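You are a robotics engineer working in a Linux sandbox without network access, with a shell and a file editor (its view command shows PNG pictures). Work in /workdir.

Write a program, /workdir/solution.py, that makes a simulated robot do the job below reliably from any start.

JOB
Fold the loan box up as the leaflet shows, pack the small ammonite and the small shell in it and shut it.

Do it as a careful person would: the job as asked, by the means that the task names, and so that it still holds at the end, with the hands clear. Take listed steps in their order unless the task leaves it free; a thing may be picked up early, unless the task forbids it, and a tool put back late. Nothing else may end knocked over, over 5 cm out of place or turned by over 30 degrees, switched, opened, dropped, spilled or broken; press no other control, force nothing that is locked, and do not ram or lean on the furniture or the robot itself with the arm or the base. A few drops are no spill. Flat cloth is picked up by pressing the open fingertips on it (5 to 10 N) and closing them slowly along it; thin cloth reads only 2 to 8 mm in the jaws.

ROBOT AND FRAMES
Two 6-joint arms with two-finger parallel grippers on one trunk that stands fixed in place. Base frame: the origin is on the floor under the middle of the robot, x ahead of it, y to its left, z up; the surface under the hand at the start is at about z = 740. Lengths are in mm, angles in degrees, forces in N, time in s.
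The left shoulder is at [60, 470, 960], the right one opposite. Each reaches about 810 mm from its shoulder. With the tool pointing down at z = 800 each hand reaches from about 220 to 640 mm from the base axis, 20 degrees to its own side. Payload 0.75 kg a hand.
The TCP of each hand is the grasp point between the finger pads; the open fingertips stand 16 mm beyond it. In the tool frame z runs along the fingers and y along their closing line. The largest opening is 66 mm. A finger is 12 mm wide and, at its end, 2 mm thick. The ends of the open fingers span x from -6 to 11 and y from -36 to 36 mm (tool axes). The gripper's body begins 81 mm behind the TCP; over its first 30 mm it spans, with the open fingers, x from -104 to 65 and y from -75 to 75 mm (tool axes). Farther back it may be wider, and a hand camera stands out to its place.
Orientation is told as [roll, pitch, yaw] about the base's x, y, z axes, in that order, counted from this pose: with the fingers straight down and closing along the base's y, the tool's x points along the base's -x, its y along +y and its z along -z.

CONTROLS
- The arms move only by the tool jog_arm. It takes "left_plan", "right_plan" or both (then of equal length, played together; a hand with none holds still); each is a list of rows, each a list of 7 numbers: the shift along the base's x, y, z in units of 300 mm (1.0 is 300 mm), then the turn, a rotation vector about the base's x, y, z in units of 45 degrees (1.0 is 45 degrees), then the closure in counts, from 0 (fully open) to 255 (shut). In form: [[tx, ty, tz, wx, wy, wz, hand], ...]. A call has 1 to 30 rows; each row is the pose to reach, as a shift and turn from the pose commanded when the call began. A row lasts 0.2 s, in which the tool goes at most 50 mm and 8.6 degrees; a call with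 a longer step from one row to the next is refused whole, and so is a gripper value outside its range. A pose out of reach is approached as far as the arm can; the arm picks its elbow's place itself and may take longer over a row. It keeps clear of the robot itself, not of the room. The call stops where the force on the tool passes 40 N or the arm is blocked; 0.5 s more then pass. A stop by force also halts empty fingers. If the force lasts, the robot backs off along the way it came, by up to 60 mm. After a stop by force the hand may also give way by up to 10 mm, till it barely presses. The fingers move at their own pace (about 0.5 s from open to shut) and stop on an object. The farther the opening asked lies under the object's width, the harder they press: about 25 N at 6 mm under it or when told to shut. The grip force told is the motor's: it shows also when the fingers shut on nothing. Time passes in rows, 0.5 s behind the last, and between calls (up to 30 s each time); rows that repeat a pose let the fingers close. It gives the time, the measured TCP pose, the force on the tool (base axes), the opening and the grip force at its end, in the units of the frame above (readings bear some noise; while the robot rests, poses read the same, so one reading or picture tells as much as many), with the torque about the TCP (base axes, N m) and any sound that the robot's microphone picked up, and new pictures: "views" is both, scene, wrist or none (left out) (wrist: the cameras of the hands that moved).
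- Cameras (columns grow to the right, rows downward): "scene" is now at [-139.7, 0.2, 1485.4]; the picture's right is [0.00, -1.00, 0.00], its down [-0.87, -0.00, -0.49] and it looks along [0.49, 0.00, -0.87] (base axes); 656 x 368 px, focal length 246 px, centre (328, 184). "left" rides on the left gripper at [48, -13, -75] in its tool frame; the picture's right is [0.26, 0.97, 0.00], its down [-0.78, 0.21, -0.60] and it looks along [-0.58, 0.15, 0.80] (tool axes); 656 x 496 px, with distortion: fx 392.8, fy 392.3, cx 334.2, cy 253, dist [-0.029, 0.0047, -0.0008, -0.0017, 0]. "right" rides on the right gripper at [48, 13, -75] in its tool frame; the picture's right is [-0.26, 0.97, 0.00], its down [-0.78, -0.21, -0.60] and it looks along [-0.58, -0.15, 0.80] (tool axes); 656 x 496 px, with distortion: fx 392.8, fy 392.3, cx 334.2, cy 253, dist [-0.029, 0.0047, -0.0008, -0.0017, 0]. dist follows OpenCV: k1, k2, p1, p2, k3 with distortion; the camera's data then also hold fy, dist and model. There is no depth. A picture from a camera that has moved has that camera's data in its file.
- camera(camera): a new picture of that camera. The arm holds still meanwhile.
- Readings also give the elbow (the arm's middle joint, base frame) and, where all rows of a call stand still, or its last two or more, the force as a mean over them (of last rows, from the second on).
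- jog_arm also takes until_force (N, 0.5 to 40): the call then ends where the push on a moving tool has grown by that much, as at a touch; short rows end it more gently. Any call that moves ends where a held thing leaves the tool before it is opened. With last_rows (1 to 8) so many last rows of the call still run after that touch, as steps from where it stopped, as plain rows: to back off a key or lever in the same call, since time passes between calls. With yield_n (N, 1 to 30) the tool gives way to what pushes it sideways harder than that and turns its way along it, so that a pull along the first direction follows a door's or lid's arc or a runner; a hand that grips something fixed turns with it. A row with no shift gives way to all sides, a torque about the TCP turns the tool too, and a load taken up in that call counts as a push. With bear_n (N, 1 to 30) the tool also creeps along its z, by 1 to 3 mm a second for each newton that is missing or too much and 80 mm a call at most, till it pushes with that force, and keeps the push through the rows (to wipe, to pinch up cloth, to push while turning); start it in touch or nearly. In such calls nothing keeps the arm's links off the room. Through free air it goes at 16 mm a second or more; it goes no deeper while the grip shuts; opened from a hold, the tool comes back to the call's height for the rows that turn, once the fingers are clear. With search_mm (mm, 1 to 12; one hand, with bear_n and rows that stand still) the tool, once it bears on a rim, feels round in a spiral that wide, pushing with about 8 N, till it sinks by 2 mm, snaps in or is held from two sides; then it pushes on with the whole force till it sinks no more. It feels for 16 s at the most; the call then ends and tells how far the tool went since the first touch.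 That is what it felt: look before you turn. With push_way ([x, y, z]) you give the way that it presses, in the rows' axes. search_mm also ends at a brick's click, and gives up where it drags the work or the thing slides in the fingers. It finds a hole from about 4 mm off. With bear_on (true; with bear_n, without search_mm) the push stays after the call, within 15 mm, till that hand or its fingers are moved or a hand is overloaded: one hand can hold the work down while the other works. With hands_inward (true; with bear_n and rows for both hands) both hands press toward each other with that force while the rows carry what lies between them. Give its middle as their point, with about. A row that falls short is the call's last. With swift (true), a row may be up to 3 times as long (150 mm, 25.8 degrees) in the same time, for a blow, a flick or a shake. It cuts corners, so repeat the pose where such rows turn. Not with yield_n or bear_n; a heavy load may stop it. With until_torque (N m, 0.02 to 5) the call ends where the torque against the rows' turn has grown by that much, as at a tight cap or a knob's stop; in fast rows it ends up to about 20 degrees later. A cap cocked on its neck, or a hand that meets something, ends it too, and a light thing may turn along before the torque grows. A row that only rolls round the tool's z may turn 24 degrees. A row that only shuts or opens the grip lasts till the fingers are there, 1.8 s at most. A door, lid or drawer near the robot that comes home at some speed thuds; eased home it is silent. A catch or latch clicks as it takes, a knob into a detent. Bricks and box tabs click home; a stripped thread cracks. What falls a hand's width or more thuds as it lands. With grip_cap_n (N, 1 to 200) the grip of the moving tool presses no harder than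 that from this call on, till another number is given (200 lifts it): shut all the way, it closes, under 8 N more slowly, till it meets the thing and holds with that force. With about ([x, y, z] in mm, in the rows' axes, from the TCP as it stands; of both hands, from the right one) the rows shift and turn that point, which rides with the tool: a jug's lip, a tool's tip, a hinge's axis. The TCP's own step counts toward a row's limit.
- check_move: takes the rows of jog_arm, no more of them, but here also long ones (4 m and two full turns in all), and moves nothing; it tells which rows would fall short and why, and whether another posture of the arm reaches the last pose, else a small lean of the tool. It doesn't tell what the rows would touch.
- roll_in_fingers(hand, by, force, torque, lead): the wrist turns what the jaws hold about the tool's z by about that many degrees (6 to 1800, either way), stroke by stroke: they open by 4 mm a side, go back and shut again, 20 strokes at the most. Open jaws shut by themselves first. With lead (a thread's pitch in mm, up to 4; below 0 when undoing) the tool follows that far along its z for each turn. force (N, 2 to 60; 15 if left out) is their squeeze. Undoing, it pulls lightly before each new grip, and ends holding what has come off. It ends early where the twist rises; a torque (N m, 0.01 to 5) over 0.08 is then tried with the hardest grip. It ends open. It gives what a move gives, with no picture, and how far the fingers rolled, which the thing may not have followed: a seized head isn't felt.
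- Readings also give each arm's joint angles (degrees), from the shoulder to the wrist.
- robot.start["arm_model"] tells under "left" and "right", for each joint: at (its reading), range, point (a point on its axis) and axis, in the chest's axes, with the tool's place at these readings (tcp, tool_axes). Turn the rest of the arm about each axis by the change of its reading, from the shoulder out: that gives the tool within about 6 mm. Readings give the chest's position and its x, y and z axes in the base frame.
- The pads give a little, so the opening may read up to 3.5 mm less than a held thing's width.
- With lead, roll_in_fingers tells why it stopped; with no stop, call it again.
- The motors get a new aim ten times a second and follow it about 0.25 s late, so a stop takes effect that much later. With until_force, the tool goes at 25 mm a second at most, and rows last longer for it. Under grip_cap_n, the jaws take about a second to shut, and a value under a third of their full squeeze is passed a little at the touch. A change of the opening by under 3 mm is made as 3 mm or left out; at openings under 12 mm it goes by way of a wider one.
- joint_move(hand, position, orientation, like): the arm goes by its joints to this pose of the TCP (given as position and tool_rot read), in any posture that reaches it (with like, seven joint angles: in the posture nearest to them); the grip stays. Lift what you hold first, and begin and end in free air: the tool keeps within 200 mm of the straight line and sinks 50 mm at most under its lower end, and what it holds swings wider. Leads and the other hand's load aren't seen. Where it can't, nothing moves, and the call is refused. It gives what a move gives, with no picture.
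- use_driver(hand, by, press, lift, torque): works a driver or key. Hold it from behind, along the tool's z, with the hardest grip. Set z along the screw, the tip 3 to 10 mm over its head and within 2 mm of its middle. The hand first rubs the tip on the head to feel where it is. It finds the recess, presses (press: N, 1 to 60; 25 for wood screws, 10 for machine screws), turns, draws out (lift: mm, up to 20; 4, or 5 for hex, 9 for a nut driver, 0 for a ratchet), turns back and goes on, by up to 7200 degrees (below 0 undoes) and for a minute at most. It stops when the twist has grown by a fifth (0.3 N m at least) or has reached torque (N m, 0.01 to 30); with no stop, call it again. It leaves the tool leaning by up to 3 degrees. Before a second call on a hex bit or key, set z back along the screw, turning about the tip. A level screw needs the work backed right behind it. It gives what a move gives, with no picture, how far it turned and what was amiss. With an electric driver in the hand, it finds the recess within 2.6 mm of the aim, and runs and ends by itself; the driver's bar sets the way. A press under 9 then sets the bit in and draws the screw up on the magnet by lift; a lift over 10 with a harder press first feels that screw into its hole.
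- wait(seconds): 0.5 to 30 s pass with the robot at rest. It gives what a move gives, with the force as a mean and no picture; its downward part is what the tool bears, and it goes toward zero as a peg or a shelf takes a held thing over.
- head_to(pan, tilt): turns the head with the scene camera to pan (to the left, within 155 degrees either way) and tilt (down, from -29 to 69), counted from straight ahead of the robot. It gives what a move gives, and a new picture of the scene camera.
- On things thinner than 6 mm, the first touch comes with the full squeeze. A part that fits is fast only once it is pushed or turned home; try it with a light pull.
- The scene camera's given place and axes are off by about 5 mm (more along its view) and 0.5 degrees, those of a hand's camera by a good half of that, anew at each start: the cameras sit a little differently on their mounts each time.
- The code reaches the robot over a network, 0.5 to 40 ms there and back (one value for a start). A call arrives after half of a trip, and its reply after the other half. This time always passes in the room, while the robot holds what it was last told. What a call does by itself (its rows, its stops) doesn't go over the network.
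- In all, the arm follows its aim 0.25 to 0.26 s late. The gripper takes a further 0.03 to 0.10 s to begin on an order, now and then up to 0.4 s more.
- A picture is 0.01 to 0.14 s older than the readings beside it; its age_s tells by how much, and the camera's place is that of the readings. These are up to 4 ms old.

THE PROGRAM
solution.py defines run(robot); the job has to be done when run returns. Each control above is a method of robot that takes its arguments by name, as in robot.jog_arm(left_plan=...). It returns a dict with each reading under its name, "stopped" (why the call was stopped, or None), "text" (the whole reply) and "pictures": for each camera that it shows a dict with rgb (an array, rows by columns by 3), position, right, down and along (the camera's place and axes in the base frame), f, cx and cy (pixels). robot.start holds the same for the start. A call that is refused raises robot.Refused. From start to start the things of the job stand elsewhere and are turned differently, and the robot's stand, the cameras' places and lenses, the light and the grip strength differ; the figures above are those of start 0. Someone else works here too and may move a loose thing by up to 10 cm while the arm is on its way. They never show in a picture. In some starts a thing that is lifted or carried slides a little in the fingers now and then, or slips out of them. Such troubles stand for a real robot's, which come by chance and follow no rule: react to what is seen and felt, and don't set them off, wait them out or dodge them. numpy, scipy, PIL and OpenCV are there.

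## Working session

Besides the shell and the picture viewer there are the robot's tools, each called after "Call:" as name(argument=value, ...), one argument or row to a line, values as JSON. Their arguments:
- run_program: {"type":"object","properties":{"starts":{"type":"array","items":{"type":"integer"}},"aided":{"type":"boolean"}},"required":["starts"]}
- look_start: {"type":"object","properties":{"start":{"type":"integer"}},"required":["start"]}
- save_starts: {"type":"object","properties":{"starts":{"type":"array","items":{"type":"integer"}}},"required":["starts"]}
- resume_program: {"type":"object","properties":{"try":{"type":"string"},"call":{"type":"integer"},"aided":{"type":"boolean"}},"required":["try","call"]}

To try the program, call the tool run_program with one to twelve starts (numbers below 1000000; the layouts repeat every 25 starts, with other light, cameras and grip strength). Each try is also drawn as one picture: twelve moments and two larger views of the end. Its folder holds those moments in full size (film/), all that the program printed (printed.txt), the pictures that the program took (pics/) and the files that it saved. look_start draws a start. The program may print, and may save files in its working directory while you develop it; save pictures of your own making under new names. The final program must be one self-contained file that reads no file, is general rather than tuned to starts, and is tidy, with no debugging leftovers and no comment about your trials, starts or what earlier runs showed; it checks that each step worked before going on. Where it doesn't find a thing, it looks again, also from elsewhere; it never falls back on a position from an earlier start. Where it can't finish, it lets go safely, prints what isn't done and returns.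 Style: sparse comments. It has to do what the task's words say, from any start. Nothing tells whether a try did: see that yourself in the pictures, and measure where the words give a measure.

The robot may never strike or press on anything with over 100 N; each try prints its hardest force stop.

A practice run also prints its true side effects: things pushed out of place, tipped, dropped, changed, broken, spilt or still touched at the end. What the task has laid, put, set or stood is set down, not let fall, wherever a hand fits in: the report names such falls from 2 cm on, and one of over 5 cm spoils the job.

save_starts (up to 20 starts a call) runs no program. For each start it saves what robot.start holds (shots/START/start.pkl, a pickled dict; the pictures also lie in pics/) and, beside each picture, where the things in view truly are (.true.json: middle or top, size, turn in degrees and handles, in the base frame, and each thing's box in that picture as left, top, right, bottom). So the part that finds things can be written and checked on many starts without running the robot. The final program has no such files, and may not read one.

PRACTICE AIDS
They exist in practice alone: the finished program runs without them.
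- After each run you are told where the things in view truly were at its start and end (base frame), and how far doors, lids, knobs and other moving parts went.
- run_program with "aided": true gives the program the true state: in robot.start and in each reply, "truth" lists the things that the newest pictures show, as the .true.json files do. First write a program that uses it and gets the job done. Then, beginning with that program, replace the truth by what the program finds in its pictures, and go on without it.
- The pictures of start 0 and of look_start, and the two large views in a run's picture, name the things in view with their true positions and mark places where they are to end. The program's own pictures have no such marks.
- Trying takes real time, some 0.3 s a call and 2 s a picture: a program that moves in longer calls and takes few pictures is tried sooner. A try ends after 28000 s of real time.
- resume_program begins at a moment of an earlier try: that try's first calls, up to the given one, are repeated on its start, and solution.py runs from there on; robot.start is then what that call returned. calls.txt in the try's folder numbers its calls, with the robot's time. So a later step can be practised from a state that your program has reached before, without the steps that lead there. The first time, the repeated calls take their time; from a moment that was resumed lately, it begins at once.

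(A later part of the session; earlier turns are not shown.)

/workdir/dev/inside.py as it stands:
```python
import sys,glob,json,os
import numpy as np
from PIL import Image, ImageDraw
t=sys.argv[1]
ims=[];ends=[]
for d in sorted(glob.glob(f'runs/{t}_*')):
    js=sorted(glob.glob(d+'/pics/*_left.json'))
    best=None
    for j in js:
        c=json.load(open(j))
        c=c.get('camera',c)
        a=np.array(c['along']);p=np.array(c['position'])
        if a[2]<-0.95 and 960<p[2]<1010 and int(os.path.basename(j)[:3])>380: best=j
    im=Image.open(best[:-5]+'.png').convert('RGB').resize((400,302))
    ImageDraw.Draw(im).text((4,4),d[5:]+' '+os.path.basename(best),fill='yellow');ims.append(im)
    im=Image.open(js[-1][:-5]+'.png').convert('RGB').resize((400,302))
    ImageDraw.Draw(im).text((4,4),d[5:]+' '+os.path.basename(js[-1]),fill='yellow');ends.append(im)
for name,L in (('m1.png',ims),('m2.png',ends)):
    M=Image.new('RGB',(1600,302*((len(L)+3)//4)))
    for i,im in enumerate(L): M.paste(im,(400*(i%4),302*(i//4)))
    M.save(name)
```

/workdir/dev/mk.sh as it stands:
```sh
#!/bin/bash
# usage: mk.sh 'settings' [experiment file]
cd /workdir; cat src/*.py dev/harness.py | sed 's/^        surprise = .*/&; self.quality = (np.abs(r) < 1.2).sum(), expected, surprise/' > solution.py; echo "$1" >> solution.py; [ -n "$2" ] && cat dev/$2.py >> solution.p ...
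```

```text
start 114: the program ran to its end; ended at 1105 s after 482 calls; force stops 0; side effects: none; picture: runs/078_start114/film.png
truly, at the start (base frame, mm): loan box middle [275.0, -99.0, 741.0], turned 161.0 degrees; small ammonite middle [334.0, 208.0, 751.0], turned -67.0 degrees; loan box inside top [275.0, -100.0, 743.0], turned 161.0 degrees; small shell middle [406.0, 313.0, 751.0], turned -27.0 degrees; loan box front wall middle [306.0, -10.0, 741.0], turned to -0.0 degrees (shut 90.0, open 0.0); loan box wall top middle [316.0, 16.0, 741.0], turned to -0.0 degrees (shut 90.0, open 0.0); loan box inner wall middle [325.0, 42.0, 741.0], turned to 0.0 degrees (shut 90.0, open 0.0); loan box right front ear middle [207.0, 26.0, 741.0], turned to -0.0 degrees (shut 90.0, open 0.0); loan box left front ear middle [407.0, -44.0, 741.0], turned to -0.0 degrees (shut 90.0, open 0.0); loan box left side middle [375.0, -134.0, 741.0], turned to -0.0 degrees (shut 90.0, open 0.0); loan box back wall middle [244.0, -187.0, 741.0], turned to -0.0 degrees (shut 90.0, open 0.0); loan box left back ear middle [344.0, -222.0, 741.0], turned to 0.0 degrees (shut 90.0, open 0.0); loan box lid middle [215.0, -271.0, 741.0], turned to -0.0 degrees (shut 90.0, open 0.0); loan box left lid wing middle [304.0, -305.0, 741.0], turned to 0.0 degrees (shut 90.0, open 0.0); loan box lid flap middle [187.0, -350.0, 741.0], turned to 0.0 degrees (shut 90.0, open 0.0)
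truly, at the end (base frame, mm): loan box middle [350.0, 106.0, 741.0], turned -180.0 degrees; loan box wall top middle [350.0, 172.0, 791.0], turned to 88.4 degrees (shut 90.0, open 0.0); loan box right front ear middle [297.0, 171.0, 766.0], turned to 89.6 degrees (shut 90.0, open 0.0); loan box front wall middle [350.0, 175.0, 766.0], turned to 89.4 degrees (shut 90.0, open 0.0); loan box inner wall middle [350.0, 168.0, 767.0], turned to 90.7 degrees (shut 90.0, open 0.0); loan box lid flap middle [350.0, 163.0, 770.0], turned to 86.7 degrees (shut 90.0, open 0.0); girdle plate middle [370.0, 728.0, 801.0], turned 0.0 degrees; loan box lid middle [350.0, 99.0, 790.0], turned to 92.9 degrees (shut 90.0, open 0.0); loan box right side middle [268.0, 105.0, 766.0], turned to 89.3 degrees (shut 90.0, open 0.0); loan box right lid wing middle [274.0, 101.0, 772.0], turned to 92.6 degrees (shut 90.0, open 0.0); girdle plate middle [370.0, 773.0, 801.0], turned 0.0 degrees; loan box left side middle [432.0, 106.0, 766.0], turned to 89.3 degrees (shut 90.0, open 0.0); girdle holder middle [370.0, 750.0, 750.0], turned -90.0 degrees; loan box back wall middle [351.0, 36.0, 766.0], turned to 87.5 degrees (shut 90.0, open 0.0); skull middle [215.0, 802.0, 752.0], turned -90.0 degrees
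truly, parts that move: loan box front wall turns from 90 (shut) to 0 (open) degrees: -0 at the start, -2.2 to 90.8 on the way, 89.4 at the end; loan box wall top turns from 90 (shut) to 0 (open) degrees: -0 at the start, -0.1 to 90.1 on the way, 88.4 at the end; loan box inner wall turns from 90 (shut) to 0 (open) degrees: 0 at the start, 0 to 120 on the way, 90.7 at the end; loan box right front ear turns from 90 (shut) to 0 (open) degrees: -0 at the start, -14 to 149.3 on the way, 89.6 at the end; loan box left front ear turns from 90 (shut) to 0 (open) degrees: -0 at the start, -5.6 to 146.5 on the way, 89.6 at the end; loan box left side turns from 90 (shut) to 0 (open) degrees: -0 at the start, -0 to 137.2 on the way, 89.3 at the end; loan box back wall turns from 90 (shut) to 0 (open) degrees: -0 at the start, -0.8 to 90.5 on the way, 87.5 at the end; loan box left back ear turns from 90 (shut) to 0 (open) degrees: 0 at the start, -5.6 to 148.1 on the way, 89.4 at the end

start 115: the program ran to its end; ended at 1126 s after 483 calls; force stops 0; side effects: none; picture: runs/078_start115/film.png
truly, at the start (base frame, mm): loan box middle [369.0, -97.0, 741.0], turned -143.0 degrees; small ammonite middle [306.0, 183.0, 751.0], turned -149.0 degrees; loan box inside top [370.0, -98.0, 743.0], turned -143.0 degrees; small shell middle [500.0, 206.0, 751.0], turned 143.0 degrees; loan box back wall middle [425.0, -172.0, 741.0], turned to -0.0 degrees (shut 90.0, open 0.0); loan box right back ear middle [339.0, -235.0, 741.0], turned to 0.0 degrees (shut 90.0, open 0.0); loan box right side middle [283.0, -160.0, 741.0], turned to -0.0 degrees (shut 90.0, open 0.0); loan box lid middle [477.0, -243.0, 741.0], turned to -0.0 degrees (shut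 90.0, open 0.0); loan box right lid wing middle [402.0, -302.0, 741.0], turned to 0.0 degrees (shut 90.0, open 0.0); loan box left back ear middle [509.0, -108.0, 741.0], turned to 0.0 degrees (shut 90.0, open 0.0); loan box left side middle [454.0, -33.0, 741.0], turned to -0.0 degrees (shut 90.0, open 0.0); loan box front wall middle [313.0, -21.0, 741.0], turned to -0.0 degrees (shut 90.0, open 0.0); loan box left lid wing middle [556.0, -189.0, 741.0], turned to 0.0 degrees (shut 90.0, open 0.0); loan box right front ear middle [227.0, -83.0, 741.0], turned to -0.0 degrees (shut 90.0, open 0.0); loan box lid flap middle [527.0, -311.0, 741.0], turned to 0.0 degrees (shut 90.0, open 0.0); loan box left front ear middle [398.0, 43.0, 741.0], turned to -0.0 degrees (shut 90.0, open 0.0)
truly, at the end (base frame, mm): loan box middle [349.0, 101.0, 741.0], turned 178.0 degrees; loan box wall top middle [351.0, 167.0, 791.0], turned to 88.1 degrees (shut 90.0, open 0.0); loan box right front ear middle [299.0, 169.0, 766.0], turned to 89.6 degrees (shut 90.0, open 0.0); loan box front wall middle [351.0, 171.0, 766.0], turned to 89.4 degrees (shut 90.0, open 0.0); loan box inner wall middle [351.0, 163.0, 767.0], turned to 91.1 degrees (shut 90.0, open 0.0); loan box lid flap middle [351.0, 159.0, 770.0], turned to 86.9 degrees (shut 90.0, open 0.0); girdle plate middle [470.0, 678.0, 801.0], turned 0.0 degrees; loan box lid middle [349.0, 94.0, 790.0], turned to 92.7 degrees (shut 90.0, open 0.0); loan box right side middle [268.0, 104.0, 766.0], turned to 89.2 degrees (shut 90.0, open 0.0); loan box right lid wing middle [273.0, 99.0, 772.0], turned to 92.6 degrees (shut 90.0, open 0.0); girdle plate middle [470.0, 723.0, 801.0], turned 0.0 degrees; girdle holder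 middle [470.0, 700.0, 750.0], turned -90.0 degrees; skull middle [315.0, 752.0, 752.0], turned -90.0 degrees; loan box left side middle [431.0, 99.0, 766.0], turned to 89.2 degrees (shut 90.0, open 0.0); loan box right back ear middle [293.0, 37.0, 766.0], turned to 89.4 degrees (shut 90.0, open 0.0); loan box back wall middle [347.0, 31.0, 766.0], turned to 87.4 degrees (shut 90.0, open 0.0)
truly, parts that move: loan box back wall turns from 90 (shut) to 0 (open) degrees: -0 at the start, -1.2 to 90.5 on the way, 87.4 at the end; loan box right back ear turns from 90 (shut) to 0 (open) degrees: 0 at the start, -17.2 to 149.6 on the way, 89.4 at the end; loan box right side turns from 90 (shut) to 0 (open) degrees: -0 at the start, -0 to 142.3 on the way, 89.2 at the end; loan box lid turns from 90 (shut) to 0 (open) degrees: -0 at the start, -0.1 to 92.7 on the way, 92.7 at the end; loan box right lid wing turns from 90 (shut) to 0 (open) degrees: 0 at the start, 0 to 159.4 on the way, 92.6 at the end; loan box left back ear turns from 90 (shut) to 0 (open) degrees: 0 at the start, -4.5 to 146.5 on the way, 89.4 at the end; loan box left side turns from 90 (shut) to 0 (open) degrees: -0 at the start, -0 to 136.7 on the way, 89.2 at the end; loan box front wall turns from 90 (shut) to 0 (open) degrees: -0 at the start, -2.2 to 90.7 on the way, 89.4 at the end

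start 116: the program ran to its end; ended at 1104 s after 501 calls; force stops 0; side effects: none; picture: runs/078_start116/film.png
truly, at the start (base frame, mm): loan box middle [240.0, -86.0, 741.0], turned -176.0 degrees; small ammonite middle [463.0, 155.0, 751.0], turned 53.0 degrees; loan box inside top [240.0, -87.0, 743.0], turned -176.0 degrees; small shell middle [336.0, 112.0, 751.0], turned -106.0 degrees; loan box left side middle [346.0, -78.0, 741.0], turned to -0.0 degrees (shut 90.0, open 0.0); loan box front wall middle [233.0, 8.0, 741.0], turned to -0.0 degrees (shut 90.0, open 0.0); loan box back wall middle [246.0, -179.0, 741.0], turned to -0.0 degrees (shut 90.0, open 0.0); loan box left front ear middle [339.0, 16.0, 741.0], turned to -0.0 degrees (shut 90.0, open 0.0); loan box left back ear middle [352.0, -171.0, 741.0], turned to 0.0 degrees (shut 90.0, open 0.0); loan box wall top middle [231.0, 36.0, 741.0], turned to -0.0 degrees (shut 90.0, open 0.0); loan box inner wall middle [229.0, 63.0, 741.0], turned to 0.0 degrees (shut 90.0, open 0.0); loan box lid middle [252.0, -267.0, 741.0], turned to -0.0 degrees (shut 90.0, open 0.0); loan box left lid wing middle [348.0, -264.0, 741.0], turned to 0.0 degrees (shut 90.0, open 0.0); loan box right lid wing middle [157.0, -277.0, 741.0], turned to 0.0 degrees (shut 90.0, open 0.0); loan box lid flap middle [258.0, -351.0, 741.0], turned to 0.0 degrees (shut 90.0, open 0.0)
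truly, at the end (base frame, mm): loan box middle [346.0, 106.0, 741.0], turned -180.0 degrees; loan box wall top middle [345.0, 172.0, 791.0], turned to 88.5 degrees (shut 90.0, open 0.0); girdle plate middle [370.0, 678.0, 801.0], turned 0.0 degrees; loan box right front ear middle [293.0, 172.0, 766.0], turned to 89.6 degrees (shut 90.0, open 0.0); loan box front wall middle [345.0, 176.0, 766.0], turned to 89.4 degrees (shut 90.0, open 0.0); loan box inner wall middle [345.0, 168.0, 767.0], turned to 90.6 degrees (shut 90.0, open 0.0); loan box lid flap middle [345.0, 164.0, 770.0], turned to 87.0 degrees (shut 90.0, open 0.0); girdle plate middle [370.0, 723.0, 801.0], turned 0.0 degrees; girdle holder middle [370.0, 700.0, 750.0], turned -90.0 degrees; loan box lid middle [346.0, 99.0, 790.0], turned to 92.6 degrees (shut 90.0, open 0.0); loan box right lid wing middle [270.0, 102.0, 772.0], turned to 93.0 degrees (shut 90.0, open 0.0); loan box right side middle [264.0, 106.0, 766.0], turned to 89.2 degrees (shut 90.0, open 0.0); loan box left side middle [428.0, 107.0, 766.0], turned to 89.2 degrees (shut 90.0, open 0.0); skull middle [215.0, 752.0, 752.0], turned -90.0 degrees; loan box right back ear middle [292.0, 40.0, 766.0], turned to 89.4 degrees (shut 90.0, open 0.0); loan box back wall middle [346.0, 36.0, 766.0], turned to 87.4 degrees (shut 90.0, open 0.0)
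truly, parts that move: loan box left side turns from 90 (shut) to 0 (open) degrees: -0 at the start, -0 to 137 on the way, 89.2 at the end; loan box front wall turns from 90 (shut) to 0 (open) degrees: -0 at the start, -0.8 to 90.8 on the way, 89.4 at the end; loan box back wall turns from 90 (shut) to 0 (open) degrees: -0 at the start, -3.5 to 90.5 on the way, 87.4 at the end; loan box left front ear turns from 90 (shut) to 0 (open) degrees: -0 at the start, -5.2 to 146.2 on the way, 89.6 at the end; loan box left back ear turns from 90 (shut) to 0 (open) degrees: 0 at the start, -5.2 to 148.1 on the way, 89.4 at the end; loan box wall top turns from 90 (shut) to 0 (open) degrees: -0 at the start, -0.1 to 90.2 on the way, 88.5 at the end; loan box inner wall turns from 90 (shut) to 0 (open) degrees: 0 at the start, 0 to 122.6 on the way, 90.6 at the end; loan box lid turns from 90 (shut) to 0 (open) degrees: -0 at the start, -0.3 to 92.6 on the way, 92.6 at the end

start 117: the program ran to its end; ended at 1119 s after 509 calls; force stops 0; side effects: none; picture: runs/078_start117/film.png
truly, at the start (base frame, mm): loan box middle [324.0, -149.0, 741.0], turned -164.0 degrees; small ammonite middle [446.0, 137.0, 751.0], turned 57.0 degrees; loan box inside top [325.0, -151.0, 743.0], turned -164.0 degrees; small shell middle [458.0, 223.0, 751.0], turned -159.0 degrees; loan box front wall middle [299.0, -59.0, 741.0], turned to -0.0 degrees (shut 90.0, open 0.0); loan box inner wall middle [283.0, -6.0, 741.0], turned to 0.0 degrees (shut 90.0, open 0.0); loan box left side middle [426.0, -120.0, 741.0], turned to -0.0 degrees (shut 90.0, open 0.0); loan box back wall middle [350.0, -239.0, 741.0], turned to -0.0 degrees (shut 90.0, open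 0.0); loan box right side middle [222.0, -178.0, 741.0], turned to -0.0 degrees (shut 90.0, open 0.0); loan box wall top middle [291.0, -32.0, 741.0], turned to -0.0 degrees (shut 90.0, open 0.0); loan box left front ear middle [400.0, -29.0, 741.0], turned to -0.0 degrees (shut 90.0, open 0.0); loan box left back ear middle [451.0, -210.0, 741.0], turned to 0.0 degrees (shut 90.0, open 0.0); loan box right back ear middle [247.0, -268.0, 741.0], turned to 0.0 degrees (shut 90.0, open 0.0); loan box lid middle [374.0, -325.0, 741.0], turned to 0.0 degrees (shut 90.0, open 0.0); loan box left lid wing middle [466.0, -301.0, 741.0], turned to 0.0 degrees (shut 90.0, open 0.0); loan box right lid wing middle [283.0, -353.0, 741.0], turned to 0.0 degrees (shut 90.0, open 0.0)
truly, at the end (base frame, mm): loan box middle [350.0, 105.0, 741.0], turned 179.0 degrees; loan box wall top middle [352.0, 171.0, 791.0], turned to 88.5 degrees (shut 90.0, open 0.0); girdle plate middle [370.0, 678.0, 801.0], turned 0.0 degrees; loan box right front ear middle [299.0, 172.0, 766.0], turned to 89.6 degrees (shut 90.0, open 0.0); loan box front wall middle [352.0, 174.0, 766.0], turned to 89.4 degrees (shut 90.0, open 0.0); loan box inner wall middle [352.0, 167.0, 767.0], turned to 90.6 degrees (shut 90.0, open 0.0); loan box lid flap middle [352.0, 163.0, 770.0], turned to 86.9 degrees (shut 90.0, open 0.0); girdle plate middle [370.0, 723.0, 801.0], turned 0.0 degrees; girdle holder middle [370.0, 700.0, 750.0], turned -90.0 degrees; loan box lid middle [350.0, 98.0, 790.0], turned to 92.7 degrees (shut 90.0, open 0.0); loan box right side middle [268.0, 107.0, 766.0], turned to 89.2 degrees (shut 90.0, open 0.0); loan box right lid wing middle [273.0, 102.0, 772.0], turned to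 89.7 degrees (shut 90.0, open 0.0); loan box left side middle [432.0, 103.0, 766.0], turned to 89.2 degrees (shut 90.0, open 0.0); skull middle [215.0, 752.0, 752.0], turned -90.0 degrees; loan box back wall middle [349.0, 35.0, 766.0], turned to 87.4 degrees (shut 90.0, open 0.0)
truly, parts that move: loan box front wall turns from 90 (shut) to 0 (open) degrees: -0 at the start, -3.1 to 90.7 on the way, 89.4 at the end; loan box inner wall turns from 90 (shut) to 0 (open) degrees: 0 at the start, 0 to 120 on the way, 90.6 at the end; loan box left side turns from 90 (shut) to 0 (open) degrees: -0 at the start, -0 to 137.3 on the way, 89.2 at the end; loan box back wall turns from 90 (shut) to 0 (open) degrees: -0 at the start, -3.3 to 90.5 on the way, 87.4 at the end; loan box right side turns from 90 (shut) to 0 (open) degrees: -0 at the start, -0 to 140.1 on the way, 89.2 at the end; loan box wall top turns from 90 (shut) to 0 (open) degrees: -0 at the start, -0.1 to 90 on the way, 88.5 at the end; loan box left front ear turns from 90 (shut) to 0 (open) degrees: -0 at the start, -5.8 to 146.8 on the way, 89.6 at the end; loan box left back ear turns from 90 (shut) to 0 (open) degrees: 0 at the start, -5.7 to 146.8 on the way, 89.4 at the end

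start 118: the program ran to its end; ended at 1154 s after 520 calls; force stops 0; side effects: none; picture: runs/078_start118/film.png
truly, at the start (base frame, mm): loan box middle [443.0, -95.0, 741.0], turned -173.0 degrees; small ammonite middle [357.0, 101.0, 751.0], turned 70.0 degrees; loan box inside top [444.0, -96.0, 743.0], turned -173.0 degrees; small shell middle [273.0, 88.0, 751.0], turned -39.0 degrees; loan box inner wall middle [425.0, 53.0, 741.0], turned to 0.0 degrees (shut 90.0, open 0.0); loan box wall top middle [428.0, 26.0, 741.0], turned to -0.0 degrees (shut 90.0, open 0.0); loan box front wall middle [432.0, -2.0, 741.0], turned to -0.0 degrees (shut 90.0, open 0.0); loan box right back ear middle [350.0, -201.0, 741.0], turned to 0.0 degrees (shut 90.0, open 0.0); loan box right front ear middle [326.0, -14.0, 741.0], turned to -0.0 degrees (shut 90.0, open 0.0); loan box right side middle [338.0, -108.0, 741.0], turned to -0.0 degrees (shut 90.0, open 0.0); loan box left front ear middle [537.0, 13.0, 741.0], turned to -0.0 degrees (shut 90.0, open 0.0); loan box right lid wing middle [372.0, -291.0, 741.0], turned to 0.0 degrees (shut 90.0, open 0.0); loan box back wall middle [455.0, -188.0, 741.0], turned to -0.0 degrees (shut 90.0, open 0.0); loan box lid middle [466.0, -276.0, 741.0], turned to -0.0 degrees (shut 90.0, open 0.0); loan box left side middle [549.0, -81.0, 741.0], turned to -0.0 degrees (shut 90.0, open 0.0); loan box lid flap middle [477.0, -359.0, 741.0], turned to 0.0 degrees (shut 90.0, open 0.0)
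truly, at the end (base frame, mm): loan box middle [347.0, 112.0, 741.0], turned 179.0 degrees; girdle plate middle [420.0, 628.0, 801.0], turned 0.0 degrees; loan box wall top middle [348.0, 179.0, 791.0], turned to 88.7 degrees (shut 90.0, open 0.0); loan box right front ear middle [295.0, 179.0, 766.0], turned to 89.6 degrees (shut 90.0, open 0.0); girdle plate middle [420.0, 673.0, 801.0], turned 0.0 degrees; loan box front wall middle [348.0, 182.0, 766.0], turned to 89.4 degrees (shut 90.0, open 0.0); loan box inner wall middle [348.0, 175.0, 766.0], turned to 90.5 degrees (shut 90.0, open 0.0); loan box lid flap middle [348.0, 170.0, 770.0], turned to 87.0 degrees (shut 90.0, open 0.0); girdle holder middle [420.0, 650.0, 750.0], turned -90.0 degrees; skull middle [265.0, 702.0, 752.0], turned -90.0 degrees; loan box lid middle [347.0, 105.0, 790.0], turned to 92.6 degrees (shut 90.0, open 0.0); loan box right side middle [265.0, 113.0, 766.0], turned to 89.2 degrees (shut 90.0, open 0.0); loan box right lid wing middle [271.0, 109.0, 772.0], turned to 91.9 degrees (shut 90.0, open 0.0); loan box left side middle [429.0, 112.0, 766.0], turned to 89.2 degrees (shut 90.0, open 0.0); loan box right back ear middle [292.0, 47.0, 766.0], turned to 89.4 degrees (shut 90.0, open 0.0); loan box back wall middle [346.0, 42.0, 766.0], turned to 87.4 degrees (shut 90.0, open 0.0)
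truly, parts that move: loan box inner wall turns from 90 (shut) to 0 (open) degrees: 0 at the start, 0 to 120 on the way, 90.5 at the end; loan box wall top turns from 90 (shut) to 0 (open) degrees: -0 at the start, -0.1 to 90.2 on the way, 88.7 at the end; loan box front wall turns from 90 (shut) to 0 (open) degrees: -0 at the start, -1.7 to 90.6 on the way, 89.4 at the end; loan box right back ear turns from 90 (shut) to 0 (open) degrees: 0 at the start, -11.6 to 149.3 on the way, 89.4 at the end; loan box right front ear turns from 90 (shut) to 0 (open) degrees: -0 at the start, -11.6 to 149.2 on the way, 89.6 at the end; loan box right side turns from 90 (shut) to 0 (open) degrees: -0 at the start, -0 to 140.1 on the way, 89.2 at the end; loan box left front ear turns from 90 (shut) to 0 (open) degrees: -0 at the start, -4.5 to 146.9 on the way, 89.6 at the end; loan box right lid wing turns from 90 (shut) to 0 (open) degrees: 0 at the start, 0 to 157.9 on the way, 91.9 at the end

start 119: the program ran to its end; ended at 1138 s after 483 calls; force stops 0; side effects: none; picture: runs/078_start119/film.png
truly, at the start (base frame, mm): loan box middle [388.0, -184.0, 741.0], turned -164.0 degrees; small ammonite middle [450.0, 83.0, 751.0], turned 82.0 degrees; loan box inside top [389.0, -186.0, 743.0], turned -164.0 degrees; small shell middle [532.0, 149.0, 751.0], turned 141.0 degrees; girdle plate middle [470.0, 673.0, 801.0], turned 0.0 degrees; girdle plate middle [470.0, 628.0, 801.0], turned 0.0 degrees; skull middle [315.0, 702.0, 752.0], turned -90.0 degrees; girdle holder middle [470.0, 650.0, 750.0], turned -90.0 degrees; narrow tail bone middle [310.0, 838.0, 772.0], turned 0.0 degrees; loan box back wall middle [415.0, -274.0,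 741.0], turned to -0.0 degrees (shut 90.0, open 0.0); loan box lid middle [440.0, -359.0, 741.0], turned to -0.0 degrees (shut 90.0, open 0.0); loan box right back ear middle [313.0, -304.0, 741.0], turned to 0.0 degrees (shut 90.0, open 0.0); loan box right lid wing middle [349.0, -389.0, 741.0], turned to 0.0 degrees (shut 90.0, open 0.0); vertebra holder middle [310.0, 870.0, 749.0], turned -90.0 degrees; loan box left back ear middle [516.0, -244.0, 741.0], turned to 0.0 degrees (shut 90.0, open 0.0); loan box left lid wing middle [532.0, -335.0, 741.0], turned to 0.0 degrees (shut 90.0, open 0.0)
truly, at the end (base frame, mm): loan box middle [353.0, 106.0, 741.0], turned 179.0 degrees; loan box wall top middle [355.0, 172.0, 791.0], turned to 87.7 degrees (shut 90.0, open 0.0); girdle plate middle [470.0, 628.0, 801.0], turned 0.0 degrees; loan box right front ear middle [302.0, 173.0, 766.0], turned to 89.6 degrees (shut 90.0, open 0.0); loan box front wall middle [355.0, 176.0, 766.0], turned to 89.4 degrees (shut 90.0, open 0.0); loan box inner wall middle [355.0, 169.0, 767.0], turned to 91.5 degrees (shut 90.0, open 0.0); loan box lid flap middle [355.0, 164.0, 770.0], turned to 87.0 degrees (shut 90.0, open 0.0); girdle plate middle [470.0, 673.0, 801.0], turned 0.0 degrees; skull middle [315.0, 702.0, 752.0], turned -90.0 degrees; girdle holder middle [470.0, 650.0, 750.0], turned -90.0 degrees; loan box lid middle [353.0, 99.0, 790.0], turned to 92.6 degrees (shut 90.0, open 0.0); loan box right side middle [271.0, 108.0, 766.0], turned to 89.2 degrees (shut 90.0, open 0.0); loan box right lid wing middle [277.0, 104.0, 772.0], turned to 92.0 degrees (shut 90.0, open 0.0); loan box left side middle [435.0, 104.0, 766.0], turned to 89.2 degrees (shut 90.0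, open 0.0); loan box back wall middle [352.0, 36.0, 766.0], turned to 87.4 degrees (shut 90.0, open 0.0)
truly, parts that move: loan box back wall turns from 90 (shut) to 0 (open) degrees: -0 at the start, -1.2 to 90.5 on the way, 87.4 at the end; loan box lid turns from 90 (shut) to 0 (open) degrees: -0 at the start, -0.3 to 92.7 on the way, 92.6 at the end; loan box right back ear turns from 90 (shut) to 0 (open) degrees: 0 at the start, -14.2 to 149.4 on the way, 89.4 at the end; loan box right lid wing turns from 90 (shut) to 0 (open) degrees: 0 at the start, 0 to 157.9 on the way, 92 at the end; loan box left back ear turns from 90 (shut) to 0 (open) degrees: 0 at the start, -3.7 to 148.2 on the way, 89.4 at the end; loan box left lid wing turns from 90 (shut) to 0 (open) degrees: 0 at the start, 0 to 163.7 on the way, 95.1 at the end; loan box lid flap turns from 90 (shut) to 0 (open) degrees: 0 at the start, 0 to 100.2 on the way, 87 at the end; loan box right side turns from 90 (shut) to 0 (open) degrees: -0 at the start, -0 to 141.4 on the way, 89.2 at the end

start 120: the program ran to its end; ended at 1148 s after 536 calls; force stops 0; side effects: none; picture: runs/078_start120/film.png
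truly, at the start (base frame, mm): loan box middle [301.0, -240.0, 741.0], turned 152.0 degrees; small ammonite middle [393.0, 13.0, 751.0], turned -108.0 degrees; loan box inside top [301.0, -242.0, 743.0], turned 152.0 degrees; small shell middle [286.0, 118.0, 751.0], turned -23.0 degrees; loan box left back ear middle [350.0, -373.0, 741.0], turned to 0.0 degrees (shut 90.0, open 0.0); loan box left side middle [395.0, -291.0, 741.0], turned to -0.0 degrees (shut 90.0, open 0.0); loan box back wall middle [257.0, -323.0, 741.0], turned to -0.0 degrees (shut 90.0, open 0.0); loan box left lid wing middle [297.0, -449.0, 741.0], turned to 0.0 degrees (shut 90.0, open 0.0); loan box right front ear middle [253.0, -106.0, 741.0], turned to -0.0 degrees (shut 90.0, open 0.0); loan box lid middle [215.0, -401.0, 741.0], turned to -0.0 degrees (shut 90.0, open 0.0); loan box inner wall middle [373.0, -109.0, 741.0], turned to 0.0 degrees (shut 90.0, open 0.0); loan box wall top middle [359.0, -133.0, 741.0], turned to -0.0 degrees (shut 90.0, open 0.0); loan box left front ear middle [440.0, -207.0, 741.0], turned to -0.0 degrees (shut 90.0, open 0.0); loan box front wall middle [346.0, -158.0, 741.0], turned to -0.0 degrees (shut 90.0, open 0.0); loan box right side middle [208.0, -190.0, 741.0], turned to -0.0 degrees (shut 90.0, open 0.0); loan box lid flap middle [175.0, -474.0, 741.0], turned to 0.0 degrees (shut 90.0, open 0.0)
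truly, at the end (base frame, mm): loan box middle [347.0, 110.0, 741.0], turned 179.0 degrees; girdle plate middle [370.0, 578.0, 801.0], turned 0.0 degrees; girdle plate middle [370.0, 623.0, 801.0], turned 0.0 degrees; girdle holder middle [370.0, 600.0, 750.0], turned -90.0 degrees; loan box wall top middle [348.0, 177.0, 791.0], turned to 89.1 degrees (shut 90.0, open 0.0); loan box right front ear middle [295.0, 177.0, 766.0], turned to 89.6 degrees (shut 90.0, open 0.0); loan box front wall middle [348.0, 180.0, 766.0], turned to 89.4 degrees (shut 90.0, open 0.0); loan box inner wall middle [348.0, 173.0, 766.0], turned to 90.1 degrees (shut 90.0, open 0.0); skull middle [215.0, 652.0, 752.0], turned -90.0 degrees; loan box lid flap middle [348.0, 168.0, 770.0], turned to 86.9 degrees (shut 90.0, open 0.0); loan box lid middle [347.0, 103.0, 790.0], turned to 92.7 degrees (shut 90.0, open 0.0); loan box right side middle [266.0, 111.0, 766.0], turned to 89.3 degrees (shut 90.0, open 0.0); loan box right lid wing middle [271.0, 107.0, 772.0], turned to 92.9 degrees (shut 90.0, open 0.0); loan box left side middle [429.0, 110.0, 766.0], turned to 89.3 degrees (shut 90.0, open 0.0); narrow tail bone middle [210.0, 788.0, 772.0], turned 0.0 degrees; loan box right back ear middle [292.0, 45.0, 766.0], turned to 89.4 degrees (shut 90.0, open 0.0)
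truly, parts that move: loan box left back ear turns from 90 (shut) to 0 (open) degrees: 0 at the start, -5.1 to 146.5 on the way, 89.4 at the end; loan box left side turns from 90 (shut) to 0 (open) degrees: -0 at the start, -0 to 137 on the way, 89.3 at the end; loan box back wall turns from 90 (shut) to 0 (open) degrees: -0 at the start, -0.7 to 90.5 on the way, 87.4 at the end; loan box left lid wing turns from 90 (shut) to 0 (open) degrees: 0 at the start, 0 to 162.4 on the way, 94.3 at the end; loan box right front ear turns from 90 (shut) to 0 (open) degrees: -0 at the start, -10.4 to 149.5 on the way, 89.6 at the end; loan box lid turns from 90 (shut) to 0 (open) degrees: -0 at the start, -0.2 to 92.7 on the way, 92.7 at the end; loan box inner wall turns from 90 (shut) to 0 (open) degrees: 0 at the start, 0 to 120.5 on the way, 90.1 at the end; loan box wall top turns from 90 (shut) to 0 (open) degrees: -0 at the start, -0.1 to 90.7 on the way, 89.1 at the end

start 121: the program ran to its end; ended at 1079 s after 490 calls; force stops 0; side effects: none; picture: runs/078_start121/film.png
truly, at the start (base frame, mm): loan box middle [311.0, -139.0, 741.0], turned -170.0 degrees; small ammonite middle [502.0, 131.0, 751.0], turned 180.0 degrees; loan box inside top [312.0, -141.0, 743.0], turned -170.0 degrees; small shell middle [288.0, 142.0, 751.0], turned 12.0 degrees; loan box back wall middle [328.0, -231.0, 741.0], turned to -0.0 degrees (shut 90.0, open 0.0); loan box left side middle [416.0, -121.0, 741.0], turned to -0.0 degrees (shut 90.0, open 0.0); loan box inner wall middle [286.0, 8.0, 741.0], turned to 0.0 degrees (shut 90.0, open 0.0); loan box right side middle [207.0, -157.0, 741.0], turned to -0.0 degrees (shut 90.0, open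 0.0); loan box front wall middle [295.0, -47.0, 741.0], turned to -0.0 degrees (shut 90.0, open 0.0); loan box wall top middle [290.0, -19.0, 741.0], turned to -0.0 degrees (shut 90.0, open 0.0); loan box left back ear middle [432.0, -212.0, 741.0], turned to 0.0 degrees (shut 90.0, open 0.0); loan box right back ear middle [223.0, -249.0, 741.0], turned to 0.0 degrees (shut 90.0, open 0.0); loan box left front ear middle [399.0, -27.0, 741.0], turned to -0.0 degrees (shut 90.0, open 0.0); loan box lid middle [343.0, -318.0, 741.0], turned to -0.0 degrees (shut 90.0, open 0.0); loan box left lid wing middle [437.0, -305.0, 741.0], turned to 0.0 degrees (shut 90.0, open 0.0); loan box right lid wing middle [250.0, -338.0, 741.0], turned to 0.0 degrees (shut 90.0, open 0.0)
truly, at the end (base frame, mm): loan box middle [351.0, 115.0, 741.0], turned -180.0 degrees; girdle plate middle [370.0, 628.0, 801.0], turned 0.0 degrees; girdle plate middle [370.0, 673.0, 801.0], turned 0.0 degrees; loan box wall top middle [351.0, 181.0, 791.0], turned to 86.5 degrees (shut 90.0, open 0.0); girdle holder middle [370.0, 650.0, 750.0], turned -90.0 degrees; loan box right front ear middle [298.0, 181.0, 766.0], turned to 89.6 degrees (shut 90.0, open 0.0); loan box front wall middle [351.0, 184.0, 766.0], turned to 89.4 degrees (shut 90.0, open 0.0); loan box inner wall middle [351.0, 177.0, 767.0], turned to 92.6 degrees (shut 90.0, open 0.0); loan box lid flap middle [351.0, 173.0, 770.0], turned to 87.0 degrees (shut 90.0, open 0.0); skull middle [215.0, 702.0, 752.0], turned -90.0 degrees; loan box lid middle [351.0, 108.0, 790.0], turned to 92.7 degrees (shut 90.0, open 0.0); loan box right side middle [269.0, 115.0, 766.0], turned to 89.2 degrees (shut 90.0, open 0.0); loan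 box right lid wing middle [274.0, 110.0, 772.0], turned to 89.7 degrees (shut 90.0, open 0.0); loan box left lid wing middle [428.0, 111.0, 772.0], turned to 90.7 degrees (shut 90.0, open 0.0); loan box left side middle [433.0, 115.0, 766.0], turned to 89.2 degrees (shut 90.0, open 0.0); loan box right back ear middle [297.0, 49.0, 766.0], turned to 89.4 degrees (shut 90.0, open 0.0)
truly, parts that move: loan box back wall turns from 90 (shut) to 0 (open) degrees: -0 at the start, -2.9 to 90.5 on the way, 87.4 at the end; loan box left side turns from 90 (shut) to 0 (open) degrees: -0 at the start, -0 to 136.9 on the way, 89.2 at the end; loan box inner wall turns from 90 (shut) to 0 (open) degrees: 0 at the start, 0 to 120.1 on the way, 92.6 at the end; loan box right side turns from 90 (shut) to 0 (open) degrees: -0 at the start, -0 to 139.6 on the way, 89.2 at the end; loan box front wall turns from 90 (shut) to 0 (open) degrees: -0 at the start, -1.9 to 90.6 on the way, 89.4 at the end; loan box wall top turns from 90 (shut) to 0 (open) degrees: -0 at the start, -0.1 to 88.1 on the way, 86.5 at the end; loan box left back ear turns from 90 (shut) to 0 (open) degrees: 0 at the start, -4.8 to 149 on the way, 89.4 at the end; loan box right back ear turns from 90 (shut) to 0 (open) degrees: 0 at the start, -10.4 to 148.9 on the way, 89.4 at the end

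start 122: the program ran to its end; ended at 1115 s after 494 calls; force stops 0; side effects: none; picture: runs/078_start122/film.png
truly, at the start (base frame, mm): loan box middle [401.0, -141.0, 741.0], turned -165.0 degrees; small ammonite middle [516.0, 196.0, 751.0], turned -52.0 degrees; loan box inside top [401.0, -143.0, 743.0], turned -165.0 degrees; small shell middle [423.0, 180.0, 751.0], turned -3.0 degrees; loan box right side middle [298.0, -168.0, 741.0], turned to -0.0 degrees (shut 90.0, open 0.0); loan box inner wall middle [362.0, 3.0, 741.0], turned to 0.0 degrees (shut 90.0, open 0.0); loan box right front ear middle [274.0, -77.0, 741.0], turned to -0.0 degrees (shut 90.0, open 0.0); loan box front wall middle [377.0, -50.0, 741.0], turned to -0.0 degrees (shut 90.0, open 0.0); loan box right back ear middle [322.0, -259.0, 741.0], turned to 0.0 degrees (shut 90.0, open 0.0); loan box wall top middle [369.0, -24.0, 741.0], turned to -0.0 degrees (shut 90.0, open 0.0); loan box back wall middle [425.0, -232.0, 741.0], turned to -0.0 degrees (shut 90.0, open 0.0); loan box left side middle [503.0, -114.0, 741.0], turned to -0.0 degrees (shut 90.0, open 0.0); loan box left front ear middle [479.0, -22.0, 741.0], turned to -0.0 degrees (shut 90.0, open 0.0); loan box right lid wing middle [356.0, -345.0, 741.0], turned to 0.0 degrees (shut 90.0, open 0.0); loan box left back ear middle [527.0, -204.0, 741.0], turned to 0.0 degrees (shut 90.0, open 0.0); loan box lid middle [448.0, -317.0, 741.0], turned to -0.0 degrees (shut 90.0, open 0.0)
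truly, at the end (base frame, mm): loan box middle [352.0, 107.0, 741.0], turned 179.0 degrees; loan box wall top middle [353.0, 173.0, 791.0], turned to 87.7 degrees (shut 90.0, open 0.0); loan box right front ear middle [301.0, 174.0, 766.0], turned to 89.6 degrees (shut 90.0, open 0.0); loan box front wall middle [354.0, 176.0, 766.0], turned to 89.4 degrees (shut 90.0, open 0.0); girdle plate middle [420.0, 678.0, 801.0], turned 0.0 degrees; loan box inner wall middle [353.0, 169.0, 767.0], turned to 91.5 degrees (shut 90.0, open 0.0); loan box lid flap middle [353.0, 164.0, 770.0], turned to 87.0 degrees (shut 90.0, open 0.0); girdle plate middle [420.0, 723.0, 801.0], turned 0.0 degrees; girdle holder middle [420.0, 700.0, 750.0], turned -90.0 degrees; loan box lid middle [352.0, 99.0, 790.0], turned to 92.6 degrees (shut 90.0, open 0.0); loan box right side middle [270.0, 108.0, 766.0], turned to 89.2 degrees (shut 90.0, open 0.0); loan box right lid wing middle [276.0, 104.0, 772.0], turned to 91.7 degrees (shut 90.0, open 0.0); skull middle [265.0, 752.0, 752.0], turned -90.0 degrees; loan box left side middle [434.0, 105.0, 766.0], turned to 89.2 degrees (shut 90.0, open 0.0); loan box right back ear middle [297.0, 42.0, 766.0], turned to 89.4 degrees (shut 90.0, open 0.0); loan box back wall middle [351.0, 36.0, 766.0], turned to 87.4 degrees (shut 90.0, open 0.0)
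truly, parts that move: loan box right side turns from 90 (shut) to 0 (open) degrees: -0 at the start, -0 to 142.8 on the way, 89.2 at the end; loan box inner wall turns from 90 (shut) to 0 (open) degrees: 0 at the start, -0.1 to 120 on the way, 91.5 at the end; loan box right front ear turns from 90 (shut) to 0 (open) degrees: -0 at the start, -18.5 to 149.6 on the way, 89.6 at the end; loan box front wall turns from 90 (shut) to 0 (open) degrees: -0 at the start, -1.8 to 90.7 on the way, 89.4 at the end; loan box right back ear turns from 90 (shut) to 0 (open) degrees: 0 at the start, -18.5 to 149.3 on the way, 89.4 at the end; loan box wall top turns from 90 (shut) to 0 (open) degrees: -0 at the start, -0.1 to 89.2 on the way, 87.7 at the end; loan box back wall turns from 90 (shut) to 0 (open) degrees: -0 at the start, -2.7 to 90.5 on the way, 87.4 at the end; loan box left side turns from 90 (shut) to 0 (open) degrees: -0 at the start, -0 to 137.3 on the way, 89.2 at the end
```

```bash
cd /workdir; python3 dev/inside.py 078; cat runs/078_*/printed.txt; grep -hv " jog_arm$\| camera$\| wait$\| head_to$" runs/078_*/calls.txt | head
```

```text
(no output)
```

View /workdir/m1.png

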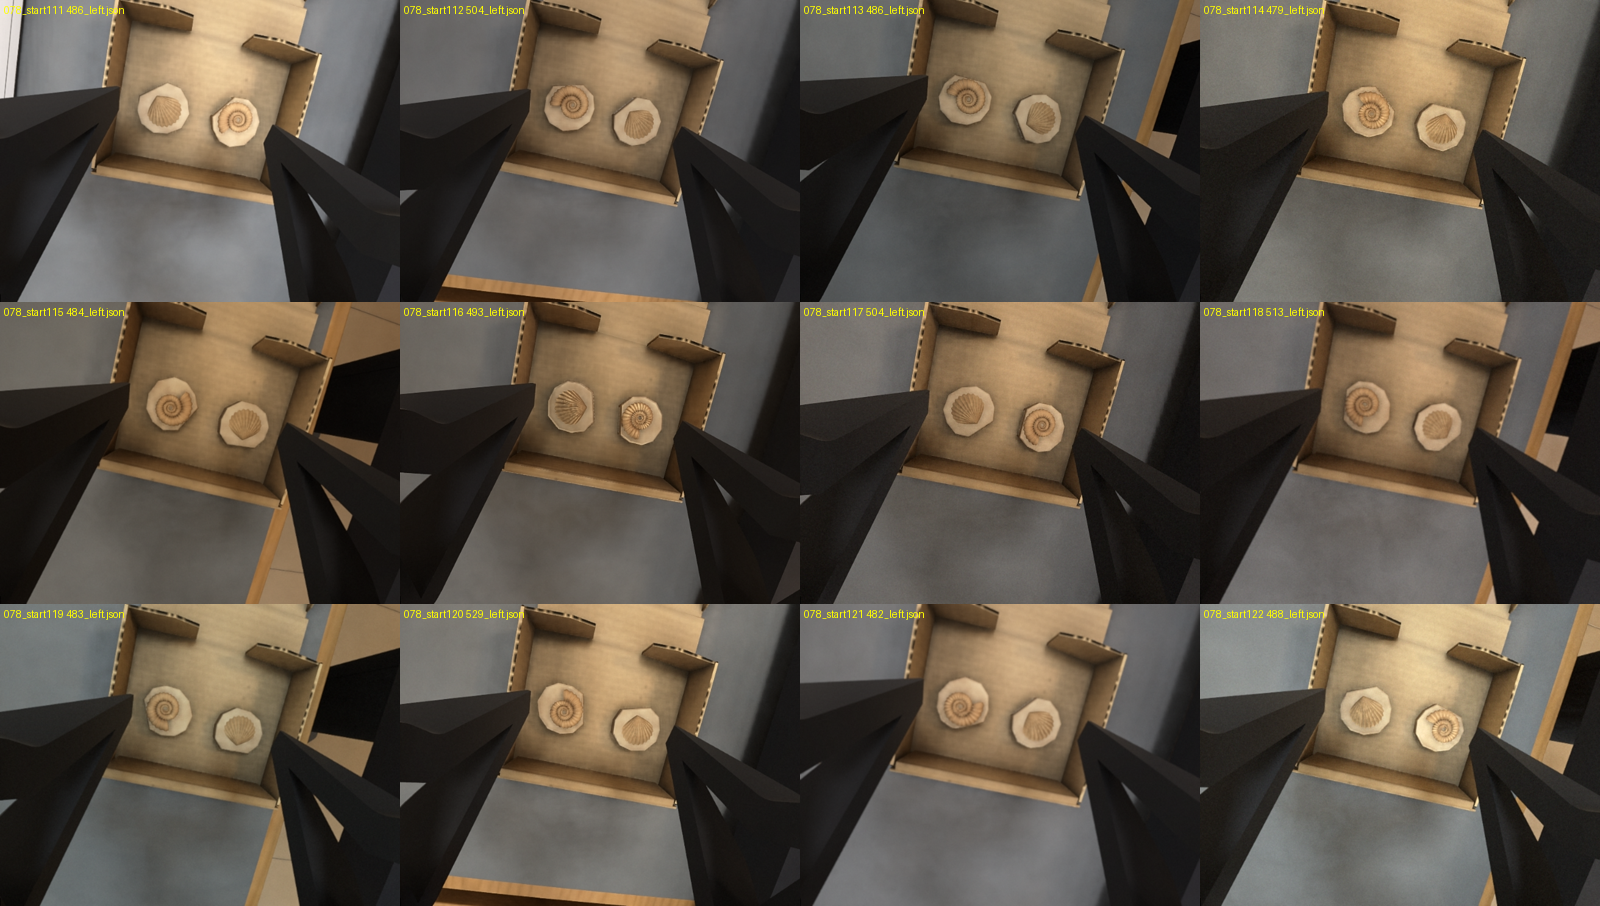

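View /workdir/m2.png

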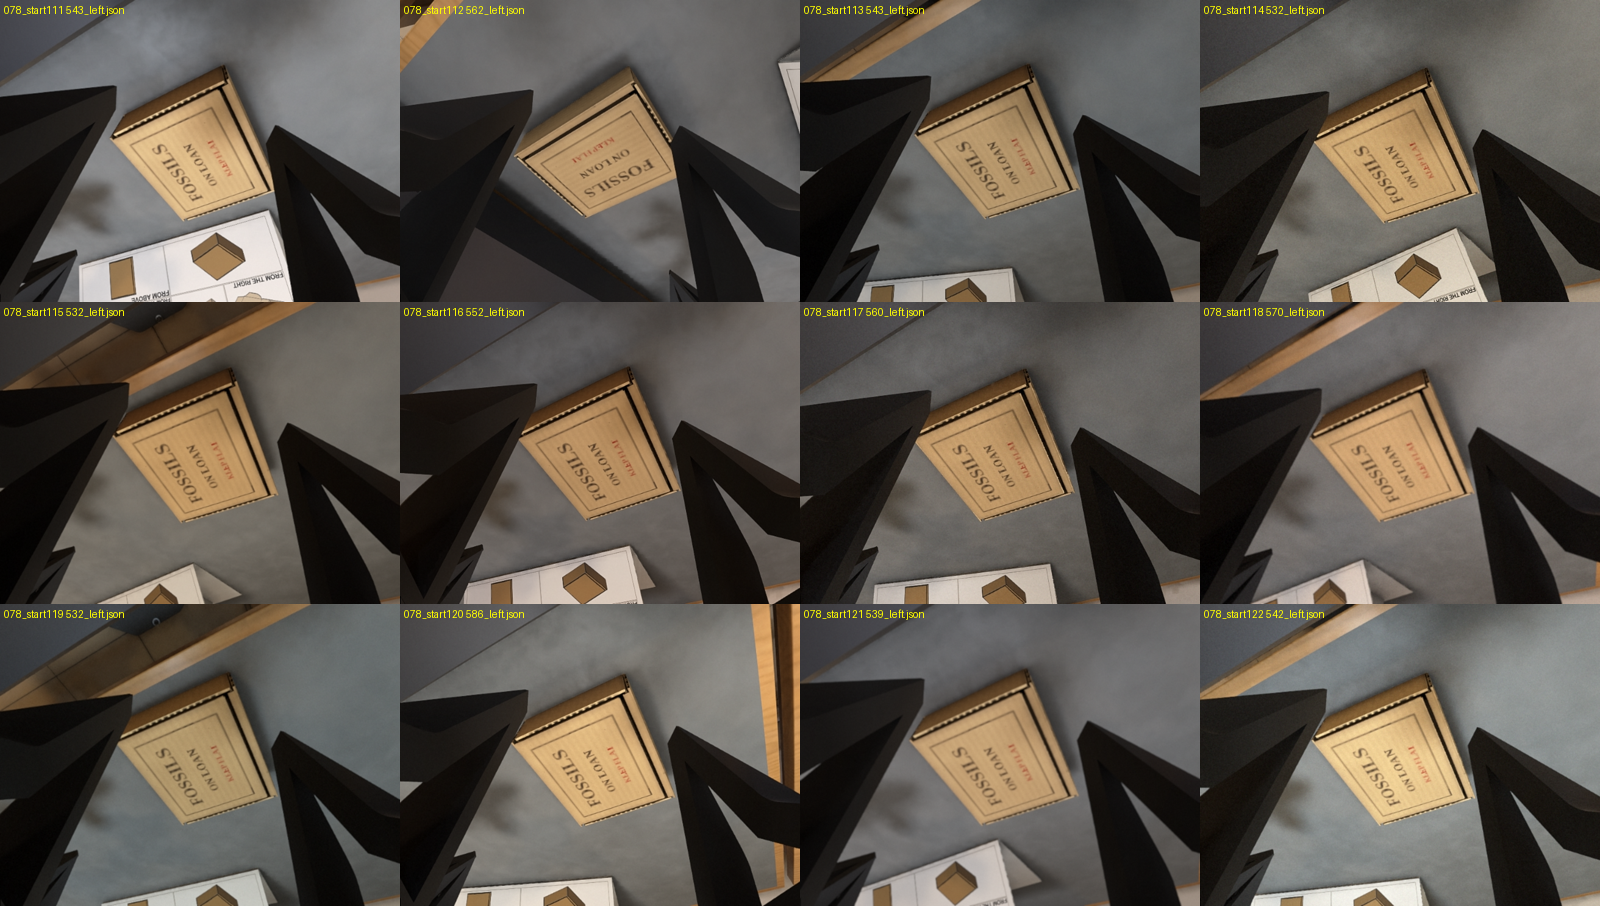

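```bash
cd /workdir; cp solution.py old/solution_078.py; dev/mk.sh "$(cat dev/T); UNTIL=6"
```

```text
(no output)
```

Call:
run_program(
  starts=[111],
  aided=true,
)

```text
start 111: the program ran to its end; ended at 651 s after 296 calls; force stops 0; side effects: none; picture: runs/079_start111/film.png
truly, at the start (base frame, mm): loan box middle [257.0, -97.0, 741.0], turned 170.0 degrees; small ammonite middle [329.0, 214.0, 751.0], turned 16.0 degrees; loan box inside top [256.0, -99.0, 743.0], turned 170.0 degrees; small shell middle [422.0, 246.0, 751.0], turned -40.0 degrees; loan box front wall middle [272.0, -5.0, 741.0], turned to -0.0 degrees (shut 90.0, open 0.0); loan box left side middle [361.0, -115.0, 741.0], turned to -0.0 degrees (shut 90.0, open 0.0); loan box wall top middle [277.0, 23.0, 741.0], turned to -0.0 degrees (shut 90.0, open 0.0); loan box left front ear middle [377.0, -21.0, 741.0], turned to -0.0 degrees (shut 90.0, open 0.0); loan box inner wall middle [281.0, 50.0, 741.0], turned to -0.0 degrees (shut 90.0, open 0.0); loan box back wall middle [241.0, -190.0, 741.0], turned to -0.0 degrees (shut 90.0, open 0.0); loan box left back ear middle [346.0, -207.0, 741.0], turned to 0.0 degrees (shut 90.0, open 0.0); loan box lid middle [227.0, -277.0, 741.0], turned to -0.0 degrees (shut 90.0, open 0.0); loan box left lid wing middle [320.0, -296.0, 741.0], turned to 0.0 degrees (shut 90.0, open 0.0); box leaflet middle [607.0, -61.0, 873.0], turned -93.0 degrees; loan box lid flap middle [213.0, -360.0, 741.0], turned to 0.0 degrees (shut 90.0, open 0.0)
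truly, at the end (base frame, mm): loan box middle [390.0, 1.0, 742.0], turned 178.0 degrees; small ammonite middle [330.0, 269.0, 751.0], turned 11.0 degrees; loan box inside top [390.0, -1.0, 743.0], turned 178.0 degrees; small shell middle [422.0, 246.0, 751.0], turned -40.0 degrees; loan box right back ear middle [333.0, -64.0, 766.0], turned to 87.0 degrees (shut 90.0, open 0.0); loan box right side middle [308.0, 4.0, 766.0], turned to 89.3 degrees (shut 90.0, open 0.0); loan box back wall middle [386.0, -93.0, 742.0], turned to -0.0 degrees (shut 90.0, open 0.0); loan box left back ear middle [441.0, -69.0, 766.0], turned to 85.8 degrees (shut 90.0, open 0.0); loan box right lid wing middle [287.0, -180.0, 742.0], turned to 0.1 degrees (shut 90.0, open 0.0); loan box lid middle [382.0, -181.0, 741.0], turned to -0.0 degrees (shut 90.0, open 0.0); loan box wall top middle [393.0, 67.0, 791.0], turned to 88.4 degrees (shut 90.0, open 0.0); loan box inner wall middle [393.0, 63.0, 767.0], turned to 90.8 degrees (shut 90.0, open 0.0); loan box left side middle [472.0, -3.0, 766.0], turned to 89.3 degrees (shut 90.0, open 0.0); loan box front wall middle [393.0, 70.0, 766.0], turned to 89.4 degrees (shut 90.0, open 0.0); loan box left lid wing middle [477.0, -188.0, 742.0], turned to 0.2 degrees (shut 90.0, open 0.0); loan box lid flap middle [379.0, -265.0, 742.0], turned to 0.0 degrees (shut 90.0, open 0.0)
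truly, parts that move: loan box front wall turns from 90 (shut) to 0 (open) degrees: -0 at the start, -2.9 to 90.8 on the way, 89.4 at the end; loan box left side turns from 90 (shut) to 0 (open) degrees: -0 at the start, -0 to 136.3 on the way, 89.3 at the end; loan box wall top turns from 90 (shut) to 0 (open) degrees: -0 at the start, -0.1 to 89.8 on the way, 88.4 at the end; loan box left front ear turns from 90 (shut) to 0 (open) degrees: -0 at the start, -3.7 to 147.1 on the way, 89.6 at the end; loan box inner wall turns from 90 (shut) to 0 (open) degrees: -0 at the start, -0 to 120 on the way, 90.8 at the end; loan box back wall turns from 90 (shut) to 0 (open) degrees: -0 at the start, -1.2 to 0.2 on the way, -0 at the end; loan box left back ear turns from 90 (shut) to 0 (open) degrees: 0 at the start, -3.7 to 147.1 on the way, 85.8 at the end; loan box lid turns from 90 (shut) to 0 (open) degrees: -0 at the start, -0 to 1.6 on the way, -0 at the end
== s7 call 296 t=651
```

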